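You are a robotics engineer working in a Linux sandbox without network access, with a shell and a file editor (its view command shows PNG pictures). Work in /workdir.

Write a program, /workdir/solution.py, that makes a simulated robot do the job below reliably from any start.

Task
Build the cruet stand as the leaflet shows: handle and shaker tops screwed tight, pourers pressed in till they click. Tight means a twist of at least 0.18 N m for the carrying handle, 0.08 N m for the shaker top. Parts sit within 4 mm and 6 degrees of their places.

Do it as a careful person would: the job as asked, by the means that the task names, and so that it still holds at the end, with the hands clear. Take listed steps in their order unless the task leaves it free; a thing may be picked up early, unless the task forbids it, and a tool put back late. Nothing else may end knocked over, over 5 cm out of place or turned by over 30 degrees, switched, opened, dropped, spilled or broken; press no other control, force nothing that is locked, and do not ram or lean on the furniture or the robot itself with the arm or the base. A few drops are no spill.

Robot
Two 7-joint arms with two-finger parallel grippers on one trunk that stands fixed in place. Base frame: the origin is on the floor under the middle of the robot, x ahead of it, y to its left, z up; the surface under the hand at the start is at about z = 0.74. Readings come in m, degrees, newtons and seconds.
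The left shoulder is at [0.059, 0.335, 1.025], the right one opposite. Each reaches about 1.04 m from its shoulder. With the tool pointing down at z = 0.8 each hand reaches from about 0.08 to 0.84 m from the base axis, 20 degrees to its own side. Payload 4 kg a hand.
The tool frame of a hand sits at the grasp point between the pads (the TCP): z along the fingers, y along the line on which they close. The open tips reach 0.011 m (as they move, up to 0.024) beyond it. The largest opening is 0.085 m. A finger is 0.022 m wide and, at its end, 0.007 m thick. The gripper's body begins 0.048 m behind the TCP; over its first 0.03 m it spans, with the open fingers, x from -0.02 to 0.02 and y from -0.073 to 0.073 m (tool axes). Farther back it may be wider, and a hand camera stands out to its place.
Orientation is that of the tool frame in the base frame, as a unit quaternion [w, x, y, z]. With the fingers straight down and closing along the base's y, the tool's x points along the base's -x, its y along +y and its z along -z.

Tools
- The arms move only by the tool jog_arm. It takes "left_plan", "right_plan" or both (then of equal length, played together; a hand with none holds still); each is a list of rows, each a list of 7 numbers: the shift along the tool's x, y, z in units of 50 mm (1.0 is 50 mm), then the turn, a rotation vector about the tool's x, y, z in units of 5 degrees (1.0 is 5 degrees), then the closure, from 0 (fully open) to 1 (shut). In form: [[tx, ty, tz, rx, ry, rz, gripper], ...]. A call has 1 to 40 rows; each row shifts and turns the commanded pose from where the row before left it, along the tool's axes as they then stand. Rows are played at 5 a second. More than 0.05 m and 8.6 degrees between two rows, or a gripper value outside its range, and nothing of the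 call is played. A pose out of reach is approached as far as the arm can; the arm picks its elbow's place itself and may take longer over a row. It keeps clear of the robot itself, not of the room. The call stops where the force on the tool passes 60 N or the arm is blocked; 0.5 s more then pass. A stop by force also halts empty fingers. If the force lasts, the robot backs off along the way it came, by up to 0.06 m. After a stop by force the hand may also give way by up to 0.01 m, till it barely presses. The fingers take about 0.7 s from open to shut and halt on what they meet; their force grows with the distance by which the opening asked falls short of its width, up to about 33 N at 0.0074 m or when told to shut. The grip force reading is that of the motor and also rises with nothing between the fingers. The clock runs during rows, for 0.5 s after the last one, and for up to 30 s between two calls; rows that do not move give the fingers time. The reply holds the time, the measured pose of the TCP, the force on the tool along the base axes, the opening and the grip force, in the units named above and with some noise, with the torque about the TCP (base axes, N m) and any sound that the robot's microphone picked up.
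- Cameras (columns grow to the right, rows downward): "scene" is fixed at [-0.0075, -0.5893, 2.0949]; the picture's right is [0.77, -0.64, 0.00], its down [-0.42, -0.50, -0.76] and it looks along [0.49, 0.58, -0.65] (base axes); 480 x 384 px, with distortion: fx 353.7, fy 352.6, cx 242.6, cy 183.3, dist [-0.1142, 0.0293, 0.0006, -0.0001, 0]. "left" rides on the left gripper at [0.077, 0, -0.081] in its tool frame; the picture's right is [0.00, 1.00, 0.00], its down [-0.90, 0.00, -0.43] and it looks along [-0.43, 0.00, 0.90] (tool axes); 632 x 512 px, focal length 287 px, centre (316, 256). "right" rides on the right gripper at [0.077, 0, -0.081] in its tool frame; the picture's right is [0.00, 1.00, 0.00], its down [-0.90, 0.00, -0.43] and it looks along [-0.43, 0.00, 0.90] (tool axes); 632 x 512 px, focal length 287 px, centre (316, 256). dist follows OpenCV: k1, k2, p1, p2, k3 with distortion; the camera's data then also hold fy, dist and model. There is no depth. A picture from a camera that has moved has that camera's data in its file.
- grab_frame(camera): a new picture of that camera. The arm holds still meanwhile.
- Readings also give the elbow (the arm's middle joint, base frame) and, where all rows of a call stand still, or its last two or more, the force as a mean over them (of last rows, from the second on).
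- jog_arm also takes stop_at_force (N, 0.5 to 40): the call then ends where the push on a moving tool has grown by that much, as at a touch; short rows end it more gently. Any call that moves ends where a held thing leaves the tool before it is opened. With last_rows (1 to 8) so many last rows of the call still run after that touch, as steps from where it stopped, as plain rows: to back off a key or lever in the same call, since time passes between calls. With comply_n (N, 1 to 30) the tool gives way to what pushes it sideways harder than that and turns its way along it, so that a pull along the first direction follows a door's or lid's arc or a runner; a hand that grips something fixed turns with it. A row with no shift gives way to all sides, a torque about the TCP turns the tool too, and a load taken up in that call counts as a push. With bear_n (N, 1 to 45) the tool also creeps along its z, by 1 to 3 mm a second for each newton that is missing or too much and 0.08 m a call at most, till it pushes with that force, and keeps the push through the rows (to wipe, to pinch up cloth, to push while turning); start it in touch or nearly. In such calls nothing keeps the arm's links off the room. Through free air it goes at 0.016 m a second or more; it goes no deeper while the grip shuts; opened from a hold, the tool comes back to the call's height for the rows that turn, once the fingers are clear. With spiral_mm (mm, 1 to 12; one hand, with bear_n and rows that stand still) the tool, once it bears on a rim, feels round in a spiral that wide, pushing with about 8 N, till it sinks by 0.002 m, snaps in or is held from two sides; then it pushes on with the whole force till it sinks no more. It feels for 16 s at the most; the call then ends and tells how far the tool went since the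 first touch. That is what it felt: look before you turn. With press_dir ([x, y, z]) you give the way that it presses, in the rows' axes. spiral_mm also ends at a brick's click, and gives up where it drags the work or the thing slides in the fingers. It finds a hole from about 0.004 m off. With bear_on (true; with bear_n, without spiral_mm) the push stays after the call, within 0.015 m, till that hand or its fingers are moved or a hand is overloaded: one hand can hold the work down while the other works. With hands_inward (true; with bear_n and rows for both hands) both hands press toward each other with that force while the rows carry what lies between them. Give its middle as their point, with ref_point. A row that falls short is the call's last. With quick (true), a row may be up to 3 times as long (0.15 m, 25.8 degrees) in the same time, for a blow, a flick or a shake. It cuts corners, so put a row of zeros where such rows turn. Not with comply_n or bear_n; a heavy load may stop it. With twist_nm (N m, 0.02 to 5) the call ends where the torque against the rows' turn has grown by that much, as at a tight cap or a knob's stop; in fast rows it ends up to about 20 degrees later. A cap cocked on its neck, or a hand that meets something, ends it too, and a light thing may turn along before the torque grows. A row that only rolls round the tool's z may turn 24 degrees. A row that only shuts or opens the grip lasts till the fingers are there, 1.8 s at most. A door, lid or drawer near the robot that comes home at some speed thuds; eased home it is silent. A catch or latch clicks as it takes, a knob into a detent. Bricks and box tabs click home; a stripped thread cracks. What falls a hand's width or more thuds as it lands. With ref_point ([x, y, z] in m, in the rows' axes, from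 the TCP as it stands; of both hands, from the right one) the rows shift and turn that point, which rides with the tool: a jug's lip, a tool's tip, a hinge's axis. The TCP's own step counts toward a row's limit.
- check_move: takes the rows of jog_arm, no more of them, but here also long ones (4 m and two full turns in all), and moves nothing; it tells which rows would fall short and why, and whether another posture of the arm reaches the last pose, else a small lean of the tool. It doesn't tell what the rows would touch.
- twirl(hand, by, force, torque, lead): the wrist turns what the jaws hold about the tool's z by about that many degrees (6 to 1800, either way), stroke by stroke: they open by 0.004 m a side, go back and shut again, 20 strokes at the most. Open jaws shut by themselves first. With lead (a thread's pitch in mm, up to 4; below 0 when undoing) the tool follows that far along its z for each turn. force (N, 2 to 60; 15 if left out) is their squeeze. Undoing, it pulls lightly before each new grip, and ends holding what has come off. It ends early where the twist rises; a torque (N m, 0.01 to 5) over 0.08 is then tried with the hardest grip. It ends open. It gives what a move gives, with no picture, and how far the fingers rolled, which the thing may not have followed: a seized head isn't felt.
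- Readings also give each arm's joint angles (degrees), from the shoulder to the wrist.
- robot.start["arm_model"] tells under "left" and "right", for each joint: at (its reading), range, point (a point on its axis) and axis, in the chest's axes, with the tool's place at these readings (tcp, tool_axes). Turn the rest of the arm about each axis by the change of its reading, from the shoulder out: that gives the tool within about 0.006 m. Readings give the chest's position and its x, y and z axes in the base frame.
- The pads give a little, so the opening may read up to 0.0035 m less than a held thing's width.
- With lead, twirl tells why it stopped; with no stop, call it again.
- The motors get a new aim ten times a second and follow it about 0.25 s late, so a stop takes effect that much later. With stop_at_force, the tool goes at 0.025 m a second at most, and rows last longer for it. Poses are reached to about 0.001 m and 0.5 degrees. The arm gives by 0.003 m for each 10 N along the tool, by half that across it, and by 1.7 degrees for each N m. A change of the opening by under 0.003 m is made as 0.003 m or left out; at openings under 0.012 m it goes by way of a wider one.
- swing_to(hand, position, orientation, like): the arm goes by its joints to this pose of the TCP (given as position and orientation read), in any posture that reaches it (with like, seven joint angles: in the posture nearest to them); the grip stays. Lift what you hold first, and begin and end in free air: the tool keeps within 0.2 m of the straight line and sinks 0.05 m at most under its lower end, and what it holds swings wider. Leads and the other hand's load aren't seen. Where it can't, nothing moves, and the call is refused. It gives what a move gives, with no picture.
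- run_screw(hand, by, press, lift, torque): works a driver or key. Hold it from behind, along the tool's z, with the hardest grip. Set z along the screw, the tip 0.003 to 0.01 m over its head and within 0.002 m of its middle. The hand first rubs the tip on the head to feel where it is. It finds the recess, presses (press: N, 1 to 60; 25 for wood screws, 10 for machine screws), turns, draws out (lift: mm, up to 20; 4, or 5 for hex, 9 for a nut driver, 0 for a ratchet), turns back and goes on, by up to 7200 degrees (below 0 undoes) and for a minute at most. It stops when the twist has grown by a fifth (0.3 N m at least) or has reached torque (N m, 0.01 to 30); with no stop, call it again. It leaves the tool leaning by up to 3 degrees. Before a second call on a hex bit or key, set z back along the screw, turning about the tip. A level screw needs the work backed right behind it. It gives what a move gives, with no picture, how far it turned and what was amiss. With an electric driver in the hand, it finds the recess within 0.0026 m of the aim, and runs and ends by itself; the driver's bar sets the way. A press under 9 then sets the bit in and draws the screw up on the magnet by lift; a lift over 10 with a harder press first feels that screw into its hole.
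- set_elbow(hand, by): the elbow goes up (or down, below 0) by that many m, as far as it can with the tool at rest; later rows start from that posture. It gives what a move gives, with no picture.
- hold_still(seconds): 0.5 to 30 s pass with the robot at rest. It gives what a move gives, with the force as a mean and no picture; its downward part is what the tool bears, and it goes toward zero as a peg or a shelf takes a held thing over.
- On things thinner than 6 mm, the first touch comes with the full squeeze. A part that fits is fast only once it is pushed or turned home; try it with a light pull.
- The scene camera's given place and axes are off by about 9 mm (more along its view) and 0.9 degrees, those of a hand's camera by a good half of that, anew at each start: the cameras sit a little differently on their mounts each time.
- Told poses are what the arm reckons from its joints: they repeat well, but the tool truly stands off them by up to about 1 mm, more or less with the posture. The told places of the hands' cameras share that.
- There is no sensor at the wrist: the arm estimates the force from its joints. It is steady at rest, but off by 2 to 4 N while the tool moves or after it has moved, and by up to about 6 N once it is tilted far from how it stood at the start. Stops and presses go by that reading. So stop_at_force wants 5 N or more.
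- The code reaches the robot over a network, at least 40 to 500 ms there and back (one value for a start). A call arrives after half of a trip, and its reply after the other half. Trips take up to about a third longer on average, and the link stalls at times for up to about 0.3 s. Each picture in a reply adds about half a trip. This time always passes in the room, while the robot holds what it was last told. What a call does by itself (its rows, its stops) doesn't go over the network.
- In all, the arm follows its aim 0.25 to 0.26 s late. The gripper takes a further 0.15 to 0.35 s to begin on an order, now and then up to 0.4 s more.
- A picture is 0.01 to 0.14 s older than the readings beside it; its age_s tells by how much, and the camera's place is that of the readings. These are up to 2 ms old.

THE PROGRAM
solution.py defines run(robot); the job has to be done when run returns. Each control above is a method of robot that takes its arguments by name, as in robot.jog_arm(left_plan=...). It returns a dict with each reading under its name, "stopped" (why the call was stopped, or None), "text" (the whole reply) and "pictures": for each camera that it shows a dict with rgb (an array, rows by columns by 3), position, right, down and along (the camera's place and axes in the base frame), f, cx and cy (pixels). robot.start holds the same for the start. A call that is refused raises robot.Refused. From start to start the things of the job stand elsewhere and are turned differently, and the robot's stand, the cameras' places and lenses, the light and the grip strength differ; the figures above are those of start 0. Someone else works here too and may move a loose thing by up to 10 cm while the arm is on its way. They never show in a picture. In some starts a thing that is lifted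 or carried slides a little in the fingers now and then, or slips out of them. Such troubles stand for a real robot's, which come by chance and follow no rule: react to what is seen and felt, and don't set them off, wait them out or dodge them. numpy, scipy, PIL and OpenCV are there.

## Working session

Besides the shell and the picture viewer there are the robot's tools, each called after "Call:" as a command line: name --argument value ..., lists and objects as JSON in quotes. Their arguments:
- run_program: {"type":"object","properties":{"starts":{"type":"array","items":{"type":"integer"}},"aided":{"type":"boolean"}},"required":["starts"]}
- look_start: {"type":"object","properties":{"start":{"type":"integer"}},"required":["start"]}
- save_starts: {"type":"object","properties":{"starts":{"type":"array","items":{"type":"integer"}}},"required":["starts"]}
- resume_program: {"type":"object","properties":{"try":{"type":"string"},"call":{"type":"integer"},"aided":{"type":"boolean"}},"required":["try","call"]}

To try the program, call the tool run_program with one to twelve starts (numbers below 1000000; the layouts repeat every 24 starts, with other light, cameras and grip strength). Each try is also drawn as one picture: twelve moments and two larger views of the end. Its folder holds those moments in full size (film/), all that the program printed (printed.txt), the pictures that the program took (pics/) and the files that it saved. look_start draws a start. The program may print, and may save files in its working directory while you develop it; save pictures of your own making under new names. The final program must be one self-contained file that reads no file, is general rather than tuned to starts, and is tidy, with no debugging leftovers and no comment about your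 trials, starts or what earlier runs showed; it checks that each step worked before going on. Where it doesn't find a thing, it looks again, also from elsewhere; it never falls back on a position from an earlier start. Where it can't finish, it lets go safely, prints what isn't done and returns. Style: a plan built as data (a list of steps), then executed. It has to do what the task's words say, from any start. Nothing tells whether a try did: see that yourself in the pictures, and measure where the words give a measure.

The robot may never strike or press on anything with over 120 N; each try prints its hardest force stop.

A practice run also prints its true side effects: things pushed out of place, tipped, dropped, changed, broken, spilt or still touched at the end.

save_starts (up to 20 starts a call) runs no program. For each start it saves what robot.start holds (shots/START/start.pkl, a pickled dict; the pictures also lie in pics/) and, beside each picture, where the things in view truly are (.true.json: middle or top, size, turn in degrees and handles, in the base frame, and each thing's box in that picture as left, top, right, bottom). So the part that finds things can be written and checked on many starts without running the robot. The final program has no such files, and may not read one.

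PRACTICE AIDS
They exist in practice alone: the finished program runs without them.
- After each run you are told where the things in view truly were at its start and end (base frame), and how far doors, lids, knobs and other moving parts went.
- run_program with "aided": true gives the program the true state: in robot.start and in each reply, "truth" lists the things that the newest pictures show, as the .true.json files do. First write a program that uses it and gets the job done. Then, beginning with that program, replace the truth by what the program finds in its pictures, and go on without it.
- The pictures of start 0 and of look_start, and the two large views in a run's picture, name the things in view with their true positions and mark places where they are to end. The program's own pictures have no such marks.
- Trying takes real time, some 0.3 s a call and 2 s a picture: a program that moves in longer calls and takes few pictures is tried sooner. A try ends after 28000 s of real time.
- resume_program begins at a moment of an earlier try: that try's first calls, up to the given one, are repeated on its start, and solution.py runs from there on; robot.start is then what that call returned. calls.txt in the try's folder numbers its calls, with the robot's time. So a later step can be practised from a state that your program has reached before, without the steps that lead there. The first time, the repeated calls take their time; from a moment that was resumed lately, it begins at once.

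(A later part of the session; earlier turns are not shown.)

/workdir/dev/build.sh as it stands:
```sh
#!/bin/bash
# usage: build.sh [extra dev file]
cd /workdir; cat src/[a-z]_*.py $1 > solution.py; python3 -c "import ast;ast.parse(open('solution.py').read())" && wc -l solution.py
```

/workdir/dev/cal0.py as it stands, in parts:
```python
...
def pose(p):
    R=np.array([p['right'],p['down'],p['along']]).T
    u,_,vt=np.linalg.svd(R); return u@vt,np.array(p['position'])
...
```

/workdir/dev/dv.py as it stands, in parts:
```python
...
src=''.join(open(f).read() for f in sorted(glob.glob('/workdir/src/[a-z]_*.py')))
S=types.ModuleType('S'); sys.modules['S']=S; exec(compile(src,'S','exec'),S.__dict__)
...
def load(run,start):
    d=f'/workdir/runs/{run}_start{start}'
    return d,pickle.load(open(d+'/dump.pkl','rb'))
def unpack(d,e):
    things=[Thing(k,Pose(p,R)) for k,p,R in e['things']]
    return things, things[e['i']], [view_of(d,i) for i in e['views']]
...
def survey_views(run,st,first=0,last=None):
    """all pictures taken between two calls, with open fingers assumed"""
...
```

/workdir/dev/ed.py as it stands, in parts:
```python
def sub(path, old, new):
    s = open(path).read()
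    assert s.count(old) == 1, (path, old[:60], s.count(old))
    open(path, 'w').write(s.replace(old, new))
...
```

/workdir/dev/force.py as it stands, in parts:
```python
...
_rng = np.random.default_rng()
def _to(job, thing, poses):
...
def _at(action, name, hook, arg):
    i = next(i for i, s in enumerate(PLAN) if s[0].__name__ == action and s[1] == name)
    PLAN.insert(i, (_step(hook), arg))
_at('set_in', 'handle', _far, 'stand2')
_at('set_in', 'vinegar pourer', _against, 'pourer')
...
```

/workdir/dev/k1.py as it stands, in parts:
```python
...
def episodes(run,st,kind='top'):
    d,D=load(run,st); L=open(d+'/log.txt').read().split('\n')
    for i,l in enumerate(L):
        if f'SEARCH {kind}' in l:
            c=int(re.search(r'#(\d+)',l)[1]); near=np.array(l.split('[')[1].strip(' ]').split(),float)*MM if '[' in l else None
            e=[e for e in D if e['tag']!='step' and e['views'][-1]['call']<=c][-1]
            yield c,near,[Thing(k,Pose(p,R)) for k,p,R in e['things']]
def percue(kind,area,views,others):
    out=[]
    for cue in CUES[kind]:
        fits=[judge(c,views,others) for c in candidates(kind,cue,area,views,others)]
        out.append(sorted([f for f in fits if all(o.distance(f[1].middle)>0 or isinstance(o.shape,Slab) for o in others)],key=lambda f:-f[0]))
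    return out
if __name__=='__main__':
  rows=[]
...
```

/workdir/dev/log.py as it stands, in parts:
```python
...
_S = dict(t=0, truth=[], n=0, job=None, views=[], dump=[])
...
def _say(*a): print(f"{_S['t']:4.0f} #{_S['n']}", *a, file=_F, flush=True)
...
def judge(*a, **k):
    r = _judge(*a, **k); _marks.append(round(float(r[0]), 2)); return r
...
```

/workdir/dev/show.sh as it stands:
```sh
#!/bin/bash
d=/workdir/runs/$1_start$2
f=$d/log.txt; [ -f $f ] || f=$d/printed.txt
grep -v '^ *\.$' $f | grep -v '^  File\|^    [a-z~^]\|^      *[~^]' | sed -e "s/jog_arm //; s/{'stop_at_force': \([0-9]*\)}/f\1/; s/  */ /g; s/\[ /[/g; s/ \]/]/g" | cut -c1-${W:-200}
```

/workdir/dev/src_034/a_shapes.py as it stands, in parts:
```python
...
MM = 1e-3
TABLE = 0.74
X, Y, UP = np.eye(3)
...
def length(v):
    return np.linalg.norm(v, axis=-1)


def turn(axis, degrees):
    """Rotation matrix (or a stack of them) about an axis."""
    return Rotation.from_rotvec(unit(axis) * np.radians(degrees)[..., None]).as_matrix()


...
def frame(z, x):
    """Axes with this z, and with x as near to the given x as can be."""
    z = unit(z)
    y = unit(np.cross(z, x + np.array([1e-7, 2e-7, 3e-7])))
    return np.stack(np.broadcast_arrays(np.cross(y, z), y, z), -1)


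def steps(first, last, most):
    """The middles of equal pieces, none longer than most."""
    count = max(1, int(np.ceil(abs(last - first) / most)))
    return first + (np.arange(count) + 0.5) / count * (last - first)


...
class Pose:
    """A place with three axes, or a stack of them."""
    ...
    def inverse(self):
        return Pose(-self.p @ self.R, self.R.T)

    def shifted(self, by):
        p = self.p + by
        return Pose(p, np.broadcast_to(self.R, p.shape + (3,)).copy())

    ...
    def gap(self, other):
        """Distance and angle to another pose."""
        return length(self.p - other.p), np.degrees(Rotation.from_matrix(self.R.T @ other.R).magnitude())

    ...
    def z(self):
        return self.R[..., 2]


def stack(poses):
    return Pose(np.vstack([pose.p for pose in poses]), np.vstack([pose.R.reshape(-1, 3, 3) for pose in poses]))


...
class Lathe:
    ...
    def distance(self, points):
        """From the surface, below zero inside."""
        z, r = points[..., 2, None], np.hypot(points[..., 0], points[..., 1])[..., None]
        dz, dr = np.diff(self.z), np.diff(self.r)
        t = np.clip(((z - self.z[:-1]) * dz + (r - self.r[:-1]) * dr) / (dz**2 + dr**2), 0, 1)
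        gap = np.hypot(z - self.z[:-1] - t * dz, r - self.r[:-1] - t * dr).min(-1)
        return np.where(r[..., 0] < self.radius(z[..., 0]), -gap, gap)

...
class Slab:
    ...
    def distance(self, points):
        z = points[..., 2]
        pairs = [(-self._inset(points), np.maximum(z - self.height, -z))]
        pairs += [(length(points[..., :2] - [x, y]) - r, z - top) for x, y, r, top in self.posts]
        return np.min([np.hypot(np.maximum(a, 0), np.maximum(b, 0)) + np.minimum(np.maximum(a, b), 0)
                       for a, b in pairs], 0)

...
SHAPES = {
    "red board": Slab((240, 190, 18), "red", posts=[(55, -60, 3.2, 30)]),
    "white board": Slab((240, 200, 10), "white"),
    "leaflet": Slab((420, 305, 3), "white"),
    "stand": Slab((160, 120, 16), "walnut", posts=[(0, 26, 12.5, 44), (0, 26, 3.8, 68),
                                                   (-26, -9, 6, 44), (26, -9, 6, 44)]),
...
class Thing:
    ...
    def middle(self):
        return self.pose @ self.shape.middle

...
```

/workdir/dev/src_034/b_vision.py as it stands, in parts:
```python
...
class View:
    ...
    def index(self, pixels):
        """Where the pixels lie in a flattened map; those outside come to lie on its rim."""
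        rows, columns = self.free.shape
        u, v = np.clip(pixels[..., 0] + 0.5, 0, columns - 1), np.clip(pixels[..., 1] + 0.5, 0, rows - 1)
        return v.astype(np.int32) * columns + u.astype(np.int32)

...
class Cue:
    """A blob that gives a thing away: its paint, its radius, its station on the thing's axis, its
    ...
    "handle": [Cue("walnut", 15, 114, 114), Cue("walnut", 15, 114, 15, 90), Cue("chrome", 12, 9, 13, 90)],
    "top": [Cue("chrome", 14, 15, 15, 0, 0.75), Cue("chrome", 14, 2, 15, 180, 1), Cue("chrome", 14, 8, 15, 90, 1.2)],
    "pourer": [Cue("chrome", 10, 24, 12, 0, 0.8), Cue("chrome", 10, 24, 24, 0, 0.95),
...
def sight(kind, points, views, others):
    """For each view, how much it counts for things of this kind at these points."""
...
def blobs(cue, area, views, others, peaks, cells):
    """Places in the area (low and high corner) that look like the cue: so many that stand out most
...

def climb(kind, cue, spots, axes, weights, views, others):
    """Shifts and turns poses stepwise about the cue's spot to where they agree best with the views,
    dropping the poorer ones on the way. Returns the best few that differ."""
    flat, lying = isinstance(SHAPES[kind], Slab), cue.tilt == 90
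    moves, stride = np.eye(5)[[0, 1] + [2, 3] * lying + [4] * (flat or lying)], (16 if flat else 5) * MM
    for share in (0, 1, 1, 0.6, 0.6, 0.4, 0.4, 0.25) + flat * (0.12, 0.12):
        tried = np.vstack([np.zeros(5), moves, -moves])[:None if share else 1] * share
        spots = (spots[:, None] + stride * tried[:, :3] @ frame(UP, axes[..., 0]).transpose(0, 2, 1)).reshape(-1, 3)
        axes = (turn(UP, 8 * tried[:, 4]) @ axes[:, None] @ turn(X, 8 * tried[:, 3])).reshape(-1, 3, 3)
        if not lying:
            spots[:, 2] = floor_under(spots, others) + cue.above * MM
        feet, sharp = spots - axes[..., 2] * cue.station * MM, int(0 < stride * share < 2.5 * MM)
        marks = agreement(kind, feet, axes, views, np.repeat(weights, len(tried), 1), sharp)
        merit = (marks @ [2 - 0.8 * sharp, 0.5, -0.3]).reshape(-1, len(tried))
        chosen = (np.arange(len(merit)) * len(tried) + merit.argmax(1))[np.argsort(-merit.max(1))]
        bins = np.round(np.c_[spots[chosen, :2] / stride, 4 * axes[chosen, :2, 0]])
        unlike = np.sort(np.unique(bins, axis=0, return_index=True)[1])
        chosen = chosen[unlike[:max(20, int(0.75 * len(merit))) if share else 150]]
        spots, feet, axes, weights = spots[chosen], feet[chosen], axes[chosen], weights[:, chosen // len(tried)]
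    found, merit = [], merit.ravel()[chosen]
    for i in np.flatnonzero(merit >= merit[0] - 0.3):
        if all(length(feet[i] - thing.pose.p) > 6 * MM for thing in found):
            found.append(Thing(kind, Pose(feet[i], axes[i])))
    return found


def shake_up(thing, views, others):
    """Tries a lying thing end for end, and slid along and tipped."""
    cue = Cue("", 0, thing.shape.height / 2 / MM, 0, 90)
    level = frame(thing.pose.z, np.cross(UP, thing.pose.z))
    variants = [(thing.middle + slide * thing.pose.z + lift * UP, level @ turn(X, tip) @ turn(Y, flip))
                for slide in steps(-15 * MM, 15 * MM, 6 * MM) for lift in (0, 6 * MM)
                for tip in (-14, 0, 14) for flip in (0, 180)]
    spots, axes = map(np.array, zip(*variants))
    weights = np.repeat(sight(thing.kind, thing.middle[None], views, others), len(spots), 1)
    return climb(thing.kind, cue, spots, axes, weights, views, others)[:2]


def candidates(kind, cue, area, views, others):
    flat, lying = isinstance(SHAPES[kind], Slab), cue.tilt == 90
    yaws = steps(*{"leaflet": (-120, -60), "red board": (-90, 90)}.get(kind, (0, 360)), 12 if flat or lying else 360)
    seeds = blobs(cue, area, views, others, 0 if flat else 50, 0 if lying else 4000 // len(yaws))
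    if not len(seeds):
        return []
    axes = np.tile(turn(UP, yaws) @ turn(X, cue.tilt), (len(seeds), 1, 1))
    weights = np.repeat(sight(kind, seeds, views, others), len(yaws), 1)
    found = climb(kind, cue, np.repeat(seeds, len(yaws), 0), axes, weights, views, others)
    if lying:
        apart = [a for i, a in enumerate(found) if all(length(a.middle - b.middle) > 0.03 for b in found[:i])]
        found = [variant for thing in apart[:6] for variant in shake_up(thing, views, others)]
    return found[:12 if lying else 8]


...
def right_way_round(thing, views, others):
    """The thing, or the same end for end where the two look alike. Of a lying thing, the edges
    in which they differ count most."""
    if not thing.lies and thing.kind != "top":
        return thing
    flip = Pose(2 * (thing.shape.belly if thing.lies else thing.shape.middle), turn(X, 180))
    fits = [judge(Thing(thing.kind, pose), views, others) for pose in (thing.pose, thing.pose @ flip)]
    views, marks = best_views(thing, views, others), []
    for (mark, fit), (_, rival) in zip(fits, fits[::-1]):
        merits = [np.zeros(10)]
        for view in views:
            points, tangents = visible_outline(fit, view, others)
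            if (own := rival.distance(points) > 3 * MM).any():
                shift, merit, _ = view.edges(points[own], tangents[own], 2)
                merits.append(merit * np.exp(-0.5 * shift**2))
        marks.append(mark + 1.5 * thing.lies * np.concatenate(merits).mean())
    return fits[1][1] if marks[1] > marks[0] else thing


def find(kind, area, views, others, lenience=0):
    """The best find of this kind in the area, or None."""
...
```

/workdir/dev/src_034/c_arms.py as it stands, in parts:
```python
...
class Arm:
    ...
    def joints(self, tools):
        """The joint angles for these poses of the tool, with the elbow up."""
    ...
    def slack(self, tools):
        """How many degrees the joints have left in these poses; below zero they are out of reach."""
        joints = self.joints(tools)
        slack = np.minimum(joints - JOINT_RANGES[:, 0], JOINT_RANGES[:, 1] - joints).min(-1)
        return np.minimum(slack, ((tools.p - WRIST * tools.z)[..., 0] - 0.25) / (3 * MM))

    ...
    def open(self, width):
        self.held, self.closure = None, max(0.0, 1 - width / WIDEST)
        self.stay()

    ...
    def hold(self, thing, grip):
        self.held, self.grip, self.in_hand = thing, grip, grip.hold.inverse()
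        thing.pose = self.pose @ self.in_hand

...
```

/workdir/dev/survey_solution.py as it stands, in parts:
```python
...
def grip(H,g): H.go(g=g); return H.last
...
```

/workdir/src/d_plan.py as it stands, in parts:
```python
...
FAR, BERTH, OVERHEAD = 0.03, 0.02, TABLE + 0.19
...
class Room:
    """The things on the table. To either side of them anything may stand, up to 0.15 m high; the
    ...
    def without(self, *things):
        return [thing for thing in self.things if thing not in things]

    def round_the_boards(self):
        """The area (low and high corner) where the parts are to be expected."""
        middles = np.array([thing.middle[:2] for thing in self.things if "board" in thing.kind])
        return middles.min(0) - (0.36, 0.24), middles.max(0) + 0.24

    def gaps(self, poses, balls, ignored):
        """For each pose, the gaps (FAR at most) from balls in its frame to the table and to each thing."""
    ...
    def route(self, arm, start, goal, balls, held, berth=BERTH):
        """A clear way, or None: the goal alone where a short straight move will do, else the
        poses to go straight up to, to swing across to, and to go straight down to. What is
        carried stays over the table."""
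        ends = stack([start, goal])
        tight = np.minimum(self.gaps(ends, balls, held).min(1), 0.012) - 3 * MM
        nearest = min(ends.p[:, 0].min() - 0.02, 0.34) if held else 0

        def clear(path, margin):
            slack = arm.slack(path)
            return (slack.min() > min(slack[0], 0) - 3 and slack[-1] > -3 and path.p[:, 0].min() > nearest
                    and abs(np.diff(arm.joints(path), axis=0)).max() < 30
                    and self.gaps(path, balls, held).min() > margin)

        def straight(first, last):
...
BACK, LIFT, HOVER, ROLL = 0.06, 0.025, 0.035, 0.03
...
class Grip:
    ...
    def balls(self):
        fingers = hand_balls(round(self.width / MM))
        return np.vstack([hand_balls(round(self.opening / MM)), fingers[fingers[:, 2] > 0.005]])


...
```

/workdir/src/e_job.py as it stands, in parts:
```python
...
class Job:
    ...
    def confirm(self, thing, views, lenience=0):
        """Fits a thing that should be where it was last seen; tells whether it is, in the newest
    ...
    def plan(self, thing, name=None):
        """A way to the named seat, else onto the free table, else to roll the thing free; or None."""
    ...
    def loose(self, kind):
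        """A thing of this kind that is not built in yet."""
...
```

```bash
cd /workdir/dev && cat > k2.py <<'E'
from k1 import *
def level_fits(area,views,others):
    cue=Cue("chrome",14,8,15,90.01)
    yaws=steps(0,360,12); seeds=blobs(cue,area,views,others,50,0)
    axes=np.tile(turn(UP,yaws)@turn(X,90),(len(seeds),1,1)); w=np.repeat(sight('top',seeds,views,others),len(yaws),1)
    found=climb2('top',cue,np.repeat(seeds,len(yaws),0),axes,w,views,others)[:12]
    fits=[judge(c,views,others,LEE) for c in found]
    return sorted([f for f in fits if all(o.distance(f[1].middle)>0 or isinstance(o.shape,Slab) for o in others)],key=lambda f:-f[0])
import inspect
s=src[src.index('def climb'):src.index('def shake_up')].replace('def climb','def climb2').replace('[4] * (flat or lying)','[4]')
exec(s,S.__dict__); climb2=S.climb2
LEE=None
if __name__=='__main__':
  for run,st,c0,truth in [('035',300,1099,(415,241)),('035',300,1008,(470,-269)),('035',303,936,(350,-320)),('035',303,1594,(350,-320)),('035',303,1773,(350,-320)),('035',301,828,(511,-212)),('035',301,890,(511,-212))]:
    c,near,things=[e for e in episodes(run,st) if e[0]==c0][0]
    views=survey_views(run,st,c,c+40)[0][:5]; truth=np.array(truth)*MM
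    tops=[t for t in things if t.kind=='top']; th=min(tops,key=lambda t:t.middle[2]); others=[t for t in things if t is not th]
    fits=level_fits((near[:2]-.17,near[:2]+.17),views,others)
    at=[f for f in fits if length(f[1].middle[:2]-truth)<.02]; off=[f for f in fits if f not in at]
    print(st,c,'at',[(round(float(m),2),(t.middle*1e3).round().tolist(),t.pose.z.round(1).tolist()) for m,t in at[:2]],'off',[round(float(m),2) for m,t in off[:2]])
  for run,st in [('035',s) for s in (300,301,302,303)]+[('033',s) for s in (129,130,131,132,133,134,135,136,137,138)]:
    views,things=survey_views(run,st); tops=[t for t in things if t.kind=='top']; others=[t for t in things if t.kind not in('top','pourer')]
    area=Room(things).round_the_boards(); res=percue('top',area,views,others)+[level_fits(area,views,others)]
    print(st,[[round(float(max([m for m,t in fits if length((t.middle-top.middle)[:2])<.02],default=0)),2) for fits in res] for top in tops],'off',[round(float(max([m for m,t in fits if min(length((t.middle-top.middle)[:2]) for top in tops)>.02],default=0)),2) for fits in res],flush=True)
E
time python3 k2.py
```

```text
300 1099 at [(0.92, [414.0, 240.0, 756.0], [-0.0, -1.0, -0.0]), (0.66, [414.0, 242.0, 755.0], [0.3, 1.0, 0.0])] off [0.47, 0.43]
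300 1008 at [(0.69, [469.0, -270.0, 752.0], [-1.0, -0.2, -0.0]), (0.68, [466.0, -277.0, 754.0], [-0.6, -0.8, 0.0])] off [0.56, 0.52]
303 936 at [(0.9, [350.0, -320.0, 754.0], [0.0, 1.0, 0.0]), (0.79, [350.0, -323.0, 756.0], [-0.1, -1.0, -0.0])] off [0.56, 0.54]
303 1594 at [(0.97, [351.0, -320.0, 756.0], [0.0, 1.0, -0.0]), (0.84, [351.0, -324.0, 756.0], [-0.1, -1.0, -0.0])] off [0.57, 0.57]
303 1773 at [(0.87, [349.0, -320.0, 754.0], [-0.0, 1.0, -0.0]), (0.82, [350.0, -324.0, 756.0], [-0.0, -1.0, -0.0])] off [0.56, 0.54]
301 828 at [(1.01, [511.0, -217.0, 756.0], [0.5, -0.9, -0.0]), (0.78, [508.0, -213.0, 756.0], [-0.5, 0.9, 0.0])] off []
301 890 at [(0.77, [519.0, -217.0, 755.0], [1.0, 0.0, 0.0]), (0.73, [516.0, -214.0, 754.0], [0.7, -0.7, -0.0])] off [0.67, 0.63]
300 [[1.17, 0.91, 0.74, 0.65], [0.98, 0.75, 0.79, 0.58]] off [0.6, 0.61, 0.74, 0.76]
301 [[1.37, 1.0, 0.87, 0.0], [1.28, 0.94, 0.0, 0.8]] off [0.0, 0.73, 1.01, 0.87]
302 [[1.22, 0.9, 0.0, 0.68], [1.17, 0.87, 0.83, 0.72]] off [0.63, 0.68, 0.93, 0.79]
303 [[1.21, 0.86, 0.0, 0.0], [1.18, 0.9, 0.0, 0.6]] off [0.72, 0.71, 0.91, 0.84]
129 [[1.33, 0.94, 0.91, 0.74], [1.19, 0.91, 0.85, 0.75]] off [0.0, 0.67, 1.1, 0.77]
130 [[1.21, 0.75, 0.0, 0.0], [1.16, 0.8, 0.75, 0.68]] off [0.58, 0.59, 0.97, 0.75]
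131 [[1.09, 0.83, 0.77, 0.51], [0.97, 0.7, 0.0, 0.61]] off [0.57, 0.56, 0.96, 0.69]
132 [[1.4, 1.04, 0.92, 0.78], [1.14, 0.8, 0.87, 0.73]] off [0.0, 0.63, 0.75, 0.79]
133 [[1.4, 1.06, 0.83, 0.63], [1.23, 0.99, 0.83, 0.82]] off [0.0, 0.72, 1.16, 0.87]
134 [[1.21, 0.89, 0.81, 0.71], [1.19, 0.92, 0.0, 0.0]] off [0.65, 0.73, 0.95, 0.87]
135 [[1.31, 0.96, 0.0, 0.0], [1.25, 0.89, 0.0, 0.0]] off [0.75, 0.69, 0.89, 0.87]
136 [[1.12, 0.82, 0.0, 0.66], [1.09, 0.88, 0.0, 0.0]] off [0.53, 0.51, 0.89, 0.85]
137 [[1.28, 0.84, 0.0, 0.64], [1.26, 0.89, 1.01, 0.73]] off [0.54, 0.64, 0.92, 0.8]
138 [[1.28, 0.95, 0.86, 0.81], [1.19, 0.85, 0.9, 0.72]] off [0.56, 0.61, 0.7, 0.72]
real	1m18.160s
user	1m17.371s
sys	0m0.547s
```

```bash
cd /workdir/dev && cat > k3.py <<'E'
from h1 import *
d,D=load('035',300); e=[e for e in D if e['tag']=='confirm' and e['views'][-1]['call']==1087][0]
things,th,views=unpack(d,e); job=Job(R); job.room.things=things; job.room.sides=[x for x in D if x['tag']=='step'][-1]['sides']
job.placed={k:things[i] for k,i in [x for x in D if x['tag']=='step'][-1]['placed'].items()}
way=job.plan(th,'pepper top'); print(way.arm.side,way.grip.lean,way.cost,way.end.p,job.room.sides)
arm=way.arm; th.pose=way.start; job.confirm(th,views); print(th.pose.p*1e3,th.pose.z,th.pose.gap(way.start))
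for name,pose in (('planned',way.start),('seen',th.pose)):
    arm.pose=(pose@way.grip.hold).shifted(LIFT*UP); arm.width=.029; arm.hold(th,way.grip)
    goal=(way.end@arm.in_hand.inverse()).shifted(HOVER*UP)
    print(name,arm.joints(arm.pose).round(),arm.joints(goal).round(),arm.slack(stack([arm.pose,goal])),job.room.gaps(stack([arm.pose,goal]),arm.balls(),th).min(1)*1e3,[bool(job.room.route(arm,arm.pose,goal,arm.balls(),th,b)) for b in (BERTH,BERTH/2)])
E
python3 k3.py; sed -n '1088,1100p' ../runs/035_start300/calls.txt | cut -c1-200
```

```text
left 45 6.704437999062159 [0.3 0.2 0.7] (np.float64(-0.43259393630651943), np.float64(0.3845652826299796))
[416.7 250.5 755. ] [-0. -1. -0.] (np.float64(0.003845717527132029), np.float64(2.3149700556215587))
planned [  42.   52.    0.   98.   34.   68. -156.] [ -9.  49.   0. 104. -27.  68. -17.] [11.6 34.1] [25. 30.] [True, True]
seen [  43.   51.    0.  100.   35.   67. -157.] [ -9.  49.   0. 104. -27.  68. -17.] [11.2 34.1] [25.1 30. ] [False, False]
1088 1909.2 s jog_arm
1089 1912.2 s jog_arm
1090 1912.9 s jog_arm
1091 1913.7 s jog_arm
1092 1914.8 s jog_arm
1093 1916.0 s jog_arm
1094 1917.3 s jog_arm
1095 1918.6 s jog_arm
1096 1921.9 s jog_arm
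1097 1923.0 s jog_arm
1098 1924.1 s jog_arm
1099 1925.7 s jog_arm
1100 1927.0 s jog_arm
```

```bash
cd /workdir/dev && cat ed.py && python3 - <<'E'
from ed import *
sub(V,'Cue("chrome", 14, 8, 15, 90, 1.2)]','Cue("chrome", 14, 8, 15, 90, 0.82)]')
sub(V,'''def climb(kind''','''def may_lean(kind, cue):
    """A long part may lie with one end raised; the squat shaker top lies level."""
    return cue.tilt == 90 and kind != "top"


def climb(kind''')
sub(V,'''    flat, lying = isinstance(SHAPES[kind], Slab), cue.tilt == 90
    moves, stride = np.eye(5)[[0, 1] + [2, 3] * lying + [4] * (flat or lying)], (16 if flat else 5) * MM''','''    flat, leans = isinstance(SHAPES[kind], Slab), may_lean(kind, cue)
    moves, stride = np.eye(5)[[0, 1] + [2, 3] * leans + [4] * (flat or cue.tilt == 90)], (16 if flat else 5) * MM''')
sub(V,'''        if not lying:
            spots''','''        if not leans:
            spots''')
sub(V,'''    flat, lying = isinstance(SHAPES[kind], Slab), cue.tilt == 90
    yaws''','''    flat, lying, leans = isinstance(SHAPES[kind], Slab), cue.tilt == 90, may_lean(kind, cue)
    yaws''')
sub(V,'0 if lying else 4000','0 if leans else 4000')
sub(V,'''    if lying:
        apart''','''    if leans:
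        apart''')
sub(P,'''        nearest = min(ends.p[:, 0].min() - 0.02, 0.34) if held else 0''','''        nearest = min(ends.p[:, 0].min() - 0.06, 0.3) + 2 * berth if held else 0''')
E
python3 k3.py; cat > k4.py <<'E'
from k1 import *
for run,st in [('035',300),('035',303),('035',301)]:
  for c,near,things in episodes(run,st):
    views=survey_views(run,st,c,c+40)[0][:5]
    tops=[t for t in things if t.kind=='top']; th=min(tops,key=lambda t:t.middle[2]); others=[t for t in things if t is not th]
    f=find('top',(near[:2]-.17,near[:2]+.17),views,others)
    print(st,c,(near*1e3).round(),f and ((f.middle*1e3).round(),f.pose.z.round(1),round(float(judge(f,views,others)[0]),2)),flush=True)
E
python3 k4.py
```

```text
def sub(path, old, new):
    s = open(path).read()
    assert s.count(old) == 1, (path, old[:60], s.count(old))
    open(path, 'w').write(s.replace(old, new))
def between(path, first, nxt, new):
    s = open(path).read()
    i = s.index(first); j = s.index(nxt, i)
    open(path, 'w').write(s[:i] + new + s[j:])
SH, V, A, P, E, L = ['/workdir/' + f for f in ('src/a_shapes.py', 'src/b_vision.py', 'src/c_arms.py', 'src/d_plan.py', 'src/e_job.py', 'dev/log.py')]
left 45 6.704437999062159 [0.3 0.2 0.7] (np.float64(-0.43259393630651943), np.float64(0.3845652826299796))
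[416.7 250.5 755. ] [-0. -1. -0.] (np.float64(0.003845717527132029), np.float64(2.3149700556215587))
planned [  42.   52.    0.   98.   34.   68. -156.] [ -9.  49.   0. 104. -27.  68. -17.] [11.6 34.1] [25. 30.] [True, True]
seen [  43.   51.    0.  100.   35.   67. -157.] [ -9.  49.   0. 104. -27.  68. -17.] [11.2 34.1] [25.1 30. ] [False, True]
300 1008 [ 470. -270.  746.] (array([ 470., -270.,  748.]), array([ 0., -0., -1.]), 1.22)
300 1099 [416. 242. 754.] (array([414., 240., 756.]), array([-0., -1., -0.]), 0.91)
300 1255 [ 574. -535.  748.] None
300 1415 [ 573. -540.  748.] None
303 936 [ 351. -324.  757.] (array([ 350., -320.,  754.]), array([-0.,  1.,  0.]), 0.9)
303 1110 [ 353. -328.  749.] (array([ 351., -320.,  755.]), array([0., 1., 0.]), 0.99)
303 1271 [ 474. -486.  748.] (array([ 350., -320.,  753.]), array([0., 1., 0.]), 1.05)
303 1446 [ 471. -486.  748.] (array([ 350., -320.,  754.]), array([0., 1., 0.]), 1.02)
303 1594 [ 351. -320.  748.] (array([ 351., -320.,  756.]), array([-0.,  1., -0.]), 0.97)
303 1773 [ 353. -328.  749.] (array([ 349., -320.,  753.]), array([-0.,  1., -0.]), 0.87)
303 1872 [ 353. -329.  749.] (array([ 350., -319.,  754.]), array([0., 1., 0.]), 0.96)
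303 2039 [ 349. -322.  749.] (array([ 351., -322.,  754.]), array([-0.,  1., -0.]), 0.87)
303 2212 [ 350. -330.  748.] (array([ 350., -321.,  754.]), array([-0.,  1., -0.]), 0.86)
303 2377 [ 352. -331.  748.] (array([ 352., -321.,  756.]), array([-0.,  1., -0.]), 1.02)
303 2593 [ 353. -325.  748.] (array([ 350., -321.,  754.]), array([-0.,  1., -0.]), 0.97)
303 2745 [ 354. -329.  748.] (array([ 351., -321.,  755.]), array([-0.,  1., -0.]), 0.93)
303 2915 [ 471. -486.  748.] (array([ 351., -321.,  754.]), array([-0. ,  1. ,  0.1]), 0.99)
301 828 [ 430. -324.  791.] (array([ 510., -217.,  756.]), array([ 0.5, -0.9, -0. ]), 1.02)
301 890 [ 512. -212.  748.] (array([ 511., -212.,  755.]), array([-0.1, -1. , -0. ]), 1.29)
```

```bash
cd /workdir/dev && python3 - <<'E'
from ed import *
sub(V,'''    in which they differ count most."""
    if not thing.lies and thing.kind != "top":
        return thing''','''    in which they differ count most; a lying top's ends are told apart only from several sides."""
    if (thing.lies and len(views) < 3) if thing.kind == "top" else not thing.lies:
        return thing''')
s=open('force.py').read()
s=s[:s.index("_at('set_in', 'handle'")]+'''def _lay(job, tag):
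    if tag in _S: return
    _S[tag] = 1
    th = job.loose('top'); side = _rng.choice([-1, 1])
    spots = [(np.array([_rng.uniform(.34, .47), s * _rng.uniform(.2, .34), TABLE + .015]), turn(UP, _rng.uniform(-50, 50)) @ (-s * Y)) for s in (side, side, side, -side)]
    poses = [Pose(p, frame(a, UP)) for p, a in spots]
    poses = [p for p in poses if all(o.distance(p.p) > .04 for o in job.room.without(th))]
    _say('  laid', _to(job, th, poses), th.pose.z)
    th.pose = Pose(np.r_[th.pose.p[:2] + _rng.uniform(-.06, .06, 2), TABLE]); job.lost.append(th)
_at('set_in', 'salt top', _lay, 'top1')
_at('set_in', 'pepper top', _lay, 'top2')
'''
open('force.py','w').write(s)
E
cd .. && dev/build.sh && python3 dev/lint.py; dev/build.sh "dev/log.py dev/force.py"
```

```text
1881 solution.py
unused local faces eye
0 triple blanks
2020 solution.py
```

Call:
run_program --starts '[300,302,303,304]' --aided true

```text
start 300: the program ran to its end; ended at 1904 s after 1137 calls; force stops 0; side effects: none; picture: runs/036_start300/film.png
truly, at the start (base frame, m): cruet stand middle [0.65, -0.02, 0.774], turned -91.0 degrees; holed rail middle [0.645, 0.23, 0.774], turned -90.0 degrees; green oil cruet middle [0.895, -0.348, 0.762], turned -94.0 degrees; brown vinegar cruet middle [0.778, -0.205, 0.806], turned -90.0 degrees; white salt shaker middle [0.7, -0.315, 0.783], turned -90.0 degrees; black pepper shaker middle [0.719, -0.191, 0.783], turned -129.0 degrees; blue toothpick pot middle [0.677, -0.248, 0.783], turned -123.0 degrees; carrying handle middle [0.743, 0.201, 0.772], turned -107.0 degrees; pourer middle [0.755, 0.29, 0.772], turned -90.0 degrees; pourer middle [0.559, 0.104, 0.75], turned 58.0 degrees; shaker top middle [0.649, -0.166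, 0.758], turned 134.0 degrees; shaker top middle [0.64, -0.301, 0.758], turned 175.0 degrees; red drying board middle [0.7, 0.23, 0.756], turned -90.0 degrees; white cruet board middle [0.7, -0.25, 0.745], turned -90.0 degrees
truly, at the end (base frame, m): cruet stand middle [0.42, 0.0, 0.774], turned 179.0 degrees; holed rail middle [0.42, 0.0, 0.788], turned 179.0 degrees; green oil cruet middle [0.469, -0.027, 0.812], turned -9.0 degrees; brown vinegar cruet middle [0.373, -0.025, 0.812], turned -98.0 degrees; white salt shaker middle [0.474, 0.034, 0.789], turned 125.0 degrees; black pepper shaker middle [0.369, 0.035, 0.789], turned -40.0 degrees; blue toothpick pot middle [0.421, 0.037, 0.789], turned -152.0 degrees; carrying handle middle [0.42, -0.026, 0.855], turned -58.0 degrees; pourer middle [0.469, -0.027, 0.882], turned -92.0 degrees; pourer middle [0.373, -0.025, 0.882], turned 85.0 degrees; shaker top middle [0.474, 0.034, 0.823], turned -70.0 degrees; shaker top middle [0.369, 0.035, 0.823], turned 107.0 degrees
The cruet stand is built.

start 302: the program ran to its end; ended at 1889 s after 1078 calls; force stops 0; side effects: none; picture: runs/036_start302/film.png
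truly, at the start (base frame, m): cruet stand middle [0.69, -0.066, 0.774], turned -138.0 degrees; holed rail middle [0.595, 0.18, 0.774], turned -90.0 degrees; green oil cruet middle [0.74, -0.367, 0.806], turned 46.0 degrees; brown vinegar cruet middle [0.829, -0.326, 0.762], turned 89.0 degrees; white salt shaker middle [0.639, -0.387, 0.783], turned 56.0 degrees; black pepper shaker middle [0.617, -0.206, 0.783], turned 160.0 degrees; blue toothpick pot middle [0.602, -0.281, 0.783], turned 140.0 degrees; carrying handle middle [0.761, 0.07, 0.754], turned -58.0 degrees; pourer middle [0.641, 0.075, 0.75], turned 90.0 degrees; pourer middle [0.705, 0.18, 0.772], turned -90.0 degrees; shaker top middle [0.556, -0.22, 0.758], turned 55.0 degrees; shaker top middle [0.555, -0.341, 0.758], turned -89.0 degrees; red drying board middle [0.65, 0.18, 0.756], turned -90.0 degrees; white cruet board middle [0.63, -0.3, 0.745], turned -89.0 degrees; cruet stand leaflet middle [0.918, 0.025, 0.873], turned -92.0 degrees
truly, at the end (base frame, m): cruet stand middle [0.423, -0.001, 0.774], turned 178.0 degrees; holed rail middle [0.423, -0.001, 0.788], turned 178.0 degrees; green oil cruet middle [0.471, -0.029, 0.812], turned 47.0 degrees; brown vinegar cruet middle [0.374, -0.025, 0.812], turned -142.0 degrees; white salt shaker middle [0.475, 0.031, 0.789], turned 107.0 degrees; black pepper shaker middle [0.373, 0.035, 0.789], turned -66.0 degrees; blue toothpick pot middle [0.424, 0.035, 0.789], turned -70.0 degrees; carrying handle middle [0.422, -0.027, 0.855], turned 22.0 degrees; pourer middle [0.374, -0.025, 0.882], turned -21.0 degrees; pourer middle [0.471, -0.029, 0.882], turned -105.0 degrees; shaker top middle [0.475, 0.031, 0.823], turned 151.0 degrees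; shaker top middle [0.373, 0.035, 0.823], turned 130.0 degrees; white cruet board middle [0.63, -0.3, 0.745], turned -89.0 degrees
The cruet stand is built.

start 303: the program ran to its end; ended at 1854 s after 1109 calls; force stops 0; side effects: none; picture: runs/036_start303/film.png
truly, at the start (base frame, m): cruet stand middle [0.598, 0.038, 0.774], turned -23.0 degrees; holed rail middle [0.545, 0.28, 0.774], turned -90.0 degrees; green oil cruet middle [0.797, -0.274, 0.762], turned 96.0 degrees; brown vinegar cruet middle [0.678, -0.155, 0.806], turned -90.0 degrees; white salt shaker middle [0.568, -0.294, 0.783], turned 134.0 degrees; black pepper shaker middle [0.618, -0.112, 0.783], turned 5.0 degrees; blue toothpick pot middle [0.638, -0.229, 0.783], turned 1.0 degrees; carrying handle middle [0.651, 0.256, 0.772], turned 69.0 degrees; pourer middle [0.655, 0.34, 0.772], turned -90.0 degrees; pourer middle [0.521, 0.168, 0.75], turned 88.0 degrees; shaker top middle [0.582, -0.226, 0.758], turned -62.0 degrees; shaker top middle [0.513, -0.223, 0.758], turned 169.0 degrees; red drying board middle [0.6, 0.28, 0.756], turned -90.0 degrees; white cruet board middle [0.6, -0.2, 0.745], turned -90.0 degrees; cruet stand leaflet middle [0.866, 0.152, 0.873], turned -93.0 degrees; blue saucer middle [0.52, -0.55, 0.758], turned -90.0 degrees
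truly, at the end (base frame, m): cruet stand middle [0.42, -0.001, 0.774], turned 178.0 degrees; holed rail middle [0.419, 0.0, 0.788], turned 178.0 degrees; green oil cruet middle [0.467, -0.029, 0.812], turned 126.0 degrees; brown vinegar cruet middle [0.371, -0.024, 0.812], turned -46.0 degrees; white salt shaker middle [0.473, 0.032, 0.789], turned -173.0 degrees; black pepper shaker middle [0.369, 0.036, 0.789], turned -156.0 degrees; blue toothpick pot middle [0.42, 0.035, 0.789], turned 168.0 degrees; carrying handle middle [0.419, -0.027, 0.855], turned 71.0 degrees; pourer middle [0.467, -0.029, 0.882], turned -86.0 degrees; pourer middle [0.371, -0.024, 0.882], turned -5.0 degrees; shaker top middle [0.369, 0.036, 0.823], turned -49.0 degrees; shaker top middle [0.473, 0.032, 0.823], turned 124.0 degrees; blue saucer middle [0.52, -0.55, 0.758], turned -90.0 degrees; white cruet board middle [0.6, -0.2, 0.745], turned -90.0 degrees; glass holder middle [0.64, -0.547, 0.775], turned -90.0 degrees; red drying board middle [0.6, 0.28, 0.756], turned -90.0 degrees
top1: it slipped from the fingers
The cruet stand is built.

start 304: the program ran to its end; ended at 2059 s after 1051 calls; force stops 0; side effects: none; picture: runs/036_start304/film.png
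truly, at the start (base frame, m): cruet stand middle [0.549, -0.033, 0.774], turned -1.0 degrees; holed rail middle [0.545, 0.23, 0.774], turned -90.0 degrees; green oil cruet middle [0.674, -0.322, 0.806], turned 25.0 degrees; brown vinegar cruet middle [0.693, -0.22, 0.806], turned -68.0 degrees; white salt shaker middle [0.6, -0.315, 0.783], turned -90.0 degrees; black pepper shaker middle [0.627, -0.203, 0.783], turned -117.0 degrees; blue toothpick pot middle [0.508, -0.151, 0.783], turned -179.0 degrees; carrying handle middle [0.678, 0.179, 0.772], turned 150.0 degrees; pourer middle [0.655, 0.29, 0.772], turned -90.0 degrees; pourer middle [0.679, 0.116, 0.75], turned -100.0 degrees; shaker top middle [0.563, -0.21, 0.758], turned -42.0 degrees; shaker top middle [0.541, -0.308, 0.758], turned 92.0 degrees; red drying board middle [0.6, 0.23, 0.756], turned -90.0 degrees; white cruet board middle [0.6, -0.25, 0.745], turned -90.0 degrees; cruet stand leaflet middle [0.865, 0.037, 0.873], turned -92.0 degrees; blue saucer middle [0.52, -0.6, 0.758], turned -90.0 degrees
truly, at the end (base frame, m): cruet stand middle [0.421, 0.0, 0.774], turned 179.0 degrees; holed rail middle [0.42, 0.0, 0.788], turned 178.0 degrees; green oil cruet middle [0.468, -0.027, 0.812], turned 100.0 degrees; brown vinegar cruet middle [0.372, -0.023, 0.812], turned -129.0 degrees; black pepper shaker middle [0.37, 0.034, 0.789], turned 120.0 degrees; blue toothpick pot middle [0.421, 0.035, 0.789], turned -131.0 degrees; carrying handle middle [0.42, -0.026, 0.855], turned -117.0 degrees; pourer middle [0.468, -0.027, 0.882], turned -151.0 degrees; pourer middle [0.372, -0.023, 0.882], turned -93.0 degrees; shaker top middle [0.37, 0.034, 0.823], turned 55.0 degrees; white cruet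 board middle [0.6, -0.25, 0.745], turned -90.0 degrees; blue saucer middle [0.52, -0.6, 0.758], turned -90.0 degrees; red drying board middle [0.6, 0.23, 0.756], turned -90.0 degrees
truly, parts that move: cake box lid turns from 90 (shut) to 0 (open) degrees: 0 at the start, 0 to 0 on the way, 0 at the end; cake box left lid wing turns from 90 (shut) to 0 (open) degrees: 0 at the start, 0 to 0 on the way, 0 at the end; cake box right lid wing turns from 90 (shut) to 0 (open) degrees: 0 at the start, 0 to 0 on the way, 0 at the end; cake box lid flap turns from 90 (shut) to 0 (open) degrees: 0 at the start, 0 to 0 on the way, 0 at the end
The cruet stand is built.
```

```bash
cd /workdir && for s in 300 302 303 304; do echo "=== $s"; W=130 dev/show.sh 036 $s | grep "STEP _lay\|laid\|SEARCH\|found\|way top\|TROUBLE\|REFUSED\|Traceback\|OBSTACLE" | cut -c1-110; done; dev/build.sh && python3 dev/lint.py; md5sum solution.py; grep -n "practice\|print(\|open(.*['\"]\|pickle\|truth" solution.py
```

```text
=== 300
 997 #539 STEP _lay top1 cpu 63
1013 #547 way top right w30/40 a45 lean 45 cost 3.9 -> L [457. -302.5 755.]
1043 #567 laid True [0.1 1. 0.]
1043 #567 SEARCH top [449.4 -275.7 748.5]
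1181 #639 found [458.7 -296. 754.3] [0.1 1. -0.]
1193 #646 way top right w30/40 a0 lean 0 cost 1.7 -> salt top [474. 31.7 819.]
1224 #673 way top right w30/40 a0 lean 0 cost 0.0 -> None None
1406 #803 STEP _lay top2 cpu 78
1420 #811 way top right w30/40 a90 lean 1 cost 1.9 -> L [454.3 -214.7 755.]
1440 #827 laid True [-0.8 0.6 0.]
1440 #827 SEARCH top [508.9 -202.1 748.5]
1465 #842 found [450.2 -208.5 755.3] [-0.8 0.6 0.]
1476 #848 way top right w30/40 a105 lean 16 cost 7.4 -> L [420. -328.5 755.]
1509 #874 SEARCH top [420.1 -320. 754.9]
1539 #888 found [417.6 -322.5 755.2] [0. 1. -0.]
1547 #894 SEARCH top [417.6 -322.5 755.2]
1576 #908 found [416.7 -322.4 754.4] [0. 1. -0.]
1584 #914 way top right w30/40 a45 lean 46 cost 6.7 -> U [420. -240. 740.]
1633 #943 way top right w30/40 a0 lean 0 cost 1.7 -> pepper top [370. 33.1 819.]
1674 #972 way top right w30/40 a0 lean 0 cost 0.0 -> None None
=== 302
1147 #589 STEP _lay top1 cpu 67
1160 #597 way top right w30/40 a45 lean 45 cost 3.9 -> L [399.8 -286.4 755.]
1187 #614 laid True [-0.1 1. 0.]
1187 #614 SEARCH top [397.5 -272.1 748.5]
1218 #629 found [398.9 -278.4 754.9] [-0.1 1. -0.]
1227 #635 way top right w30/40 a0 lean 0 cost 1.6 -> salt top [475. 30. 818.8]
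1259 #662 way top right w30/40 a0 lean 0 cost 0.0 -> None None
1467 #802 STEP _lay top2 cpu 73
1475 #809 way top right w30/40 a75 lean 15 cost 1.9 -> L [461.2 -303.8 755.]
1499 #827 laid True [0.7 0.8 0.]
1499 #827 SEARCH top [439.5 -275.3 748.5]
1528 #842 found [466.3 -297. 755.9] [0.7 0.7 -0.]
1548 #849 way top right w30/40 a45 lean 45 cost 6.7 -> U [420. -240. 740.]
1588 #875 way top right w30/40 a0 lean 0 cost 1.8 -> pepper top [371.1 33.9 818.8]
1625 #903 way top right w30/40 a0 lean 0 cost 0.0 -> None None
=== 303
 798 #381 REFUSED swing_to it found no way there; nothing moved
 798 #381 REFUSED swing_to it found no way there; nothing moved
 798 #381 REFUSED swing_to it found no way there; nothing moved
 798 #381 REFUSED swing_to it found no way there; nothing moved
 799 #382 REFUSED swing_to it found no way there; nothing moved
 800 #383 REFUSED swing_to it found no way there; nothing moved
 800 #383 REFUSED swing_to it found no way there; nothing moved
 801 #384 REFUSED swing_to it found no way there; nothing moved
 802 #385 REFUSED swing_to it found no way there; nothing moved
 802 #385 REFUSED swing_to it found no way there; nothing moved
 802 #385 REFUSED swing_to it found no way there; nothing moved
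 803 #386 REFUSED swing_to it found no way there; nothing moved
 804 #387 REFUSED swing_to it found no way there; nothing moved
 804 #387 REFUSED swing_to it found no way there; nothing moved
 805 #388 REFUSED swing_to it found no way there; nothing moved
 806 #389 REFUSED swing_to it found no way there; nothing moved
 806 #389 REFUSED swing_to it found no way there; nothing moved
 806 #389 REFUSED swing_to it found no way there; nothing moved
 806 #389 REFUSED swing_to it found no way there; nothing moved
 807 #390 REFUSED swing_to it found no way there; nothing moved
 808 #391 REFUSED swing_to it found no way there; nothing moved
 808 #391 REFUSED swing_to it found no way there; nothing moved
 809 #392 REFUSED swing_to it found no way there; nothing moved
 810 #393 REFUSED swing_to it found no way there; nothing moved
 810 #393 REFUSED swing_to it found no way there; nothing moved
 810 #393 REFUSED swing_to it found no way there; nothing moved
 811 #394 REFUSED swing_to it found no way there; nothing moved
 812 #395 REFUSED swing_to it found no way there; nothing moved
 812 #395 REFUSED swing_to it found no way there; nothing moved
 813 #396 REFUSED swing_to it found no way there; nothing moved
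 993 #512 STEP _lay top1 cpu 61
1011 #520 way top right w30/40 a45 lean 45 cost 3.7 -> L [348.2 -307. 755.]
1025 #530 TROUBLE it slipped from the fingers
1027 #531 STEP _lay top1 cpu 62
1027 #531 SEARCH top [467.5 -243.3 801.5]
1049 #545 found [400.2 -240.1 748.1] [0. 0. -1.]
1060 #552 way top right w30/40 a135 lean 45 cost 9.6 -> L [350. -328.5 755.]
1102 #580 way top right w30/40 a45 lean 45 cost 6.8 -> U [420. -240. 740.]
1143 #605 way top right w30/40 a0 lean 0 cost 1.7 -> salt top [472.3 30.4 818.7]
1185 #634 way top right w30/40 a0 lean 0 cost 0.0 -> None None
1373 #766 STEP _lay top2 cpu 68
1384 #774 way top right w30/40 a45 lean 45 cost 4.0 -> L [394.1 245.2 755.]
1416 #794 laid True [0.5 -0.9 -0.]
1416 #794 SEARCH top [379.7 288.8 748.5]
1452 #812 found [410.6 218.5 748.4] [0. 0. -1.]
1468 #819 way top left w30/40 a135 lean 45 cost 9.4 -> L [420. 328.5 755.]
1510 #845 way top left w30/40 a45 lean 45 cost 6.7 -> U [420. 240. 740.]
1562 #873 way top left w30/40 a0 lean 0 cost 1.7 -> pepper top [368.4 34.1 818.7]
1603 #905 way top right w30/40 a0 lean 0 cost 0.0 -> None None
=== 304
1158 #535 STEP _lay top1 cpu 65
1178 #543 way top right w30/40 a45 lean 45 cost 3.6 -> L [361.8 -315.9 755.]
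1214 #562 laid True [0.5 0.9 -0.]
1214 #562 SEARCH top [356.6 -300.6 748.5]
1249 #577 found [365.3 -306.3 755.4] [0.5 0.9 -0.]
1262 #583 way top right w30/40 a0 lean 0 cost 1.6 -> salt top [472.3 32. 819.]
1304 #611 way top right w30/40 a0 lean 0 cost 0.0 -> None None
1542 #751 STEP _lay top2 cpu 70
1552 #758 way top right w30/40 a75 lean 15 cost 1.8 -> L [405.1 -242.8 755.]
1578 #776 laid True [0.7 0.7 0.]
1578 #776 SEARCH top [428. -229.5 748.5]
1610 #790 found [412.1 -238.8 755.6] [0.7 0.8 0.]
1619 #796 way top right w30/40 a75 lean 14 cost 7.3 -> L [420. -328.5 755.]
1656 #820 way top right w30/40 a45 lean 45 cost 6.7 -> U [420. -240. 740.]
1713 #848 way top right w30/40 a0 lean 0 cost 1.7 -> pepper top [368.4 34.6 819.]
1765 #877 way top right w30/40 a0 lean 0 cost 0.0 -> None None
1881 solution.py
unused local faces eye
0 triple blanks
42605ff6bf655e9370b90e1832d8763b  solution.py
1846:                print(f"{name}: {trouble}")
1881:    print("Not done: " + ", ".join(undone) if undone else "The cruet stand is built.")
```

```bash
cd /workdir && cp solution.py dev/final_candidate2.py && rm -rf dev/src_037 && cp -r src dev/src_037 && md5sum solution.py && tail -5 solution.py
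```

```text
42605ff6bf655e9370b90e1832d8763b  solution.py
    while left and job.perform(*left[0]):
        left.pop(0)
    job.perform(Job.stand_back, "arms")
    undone = [f"{action.__name__.replace('_', ' ')} ({name})" for action, name in left]
    print("Not done: " + ", ".join(undone) if undone else "The cruet stand is built.")
```

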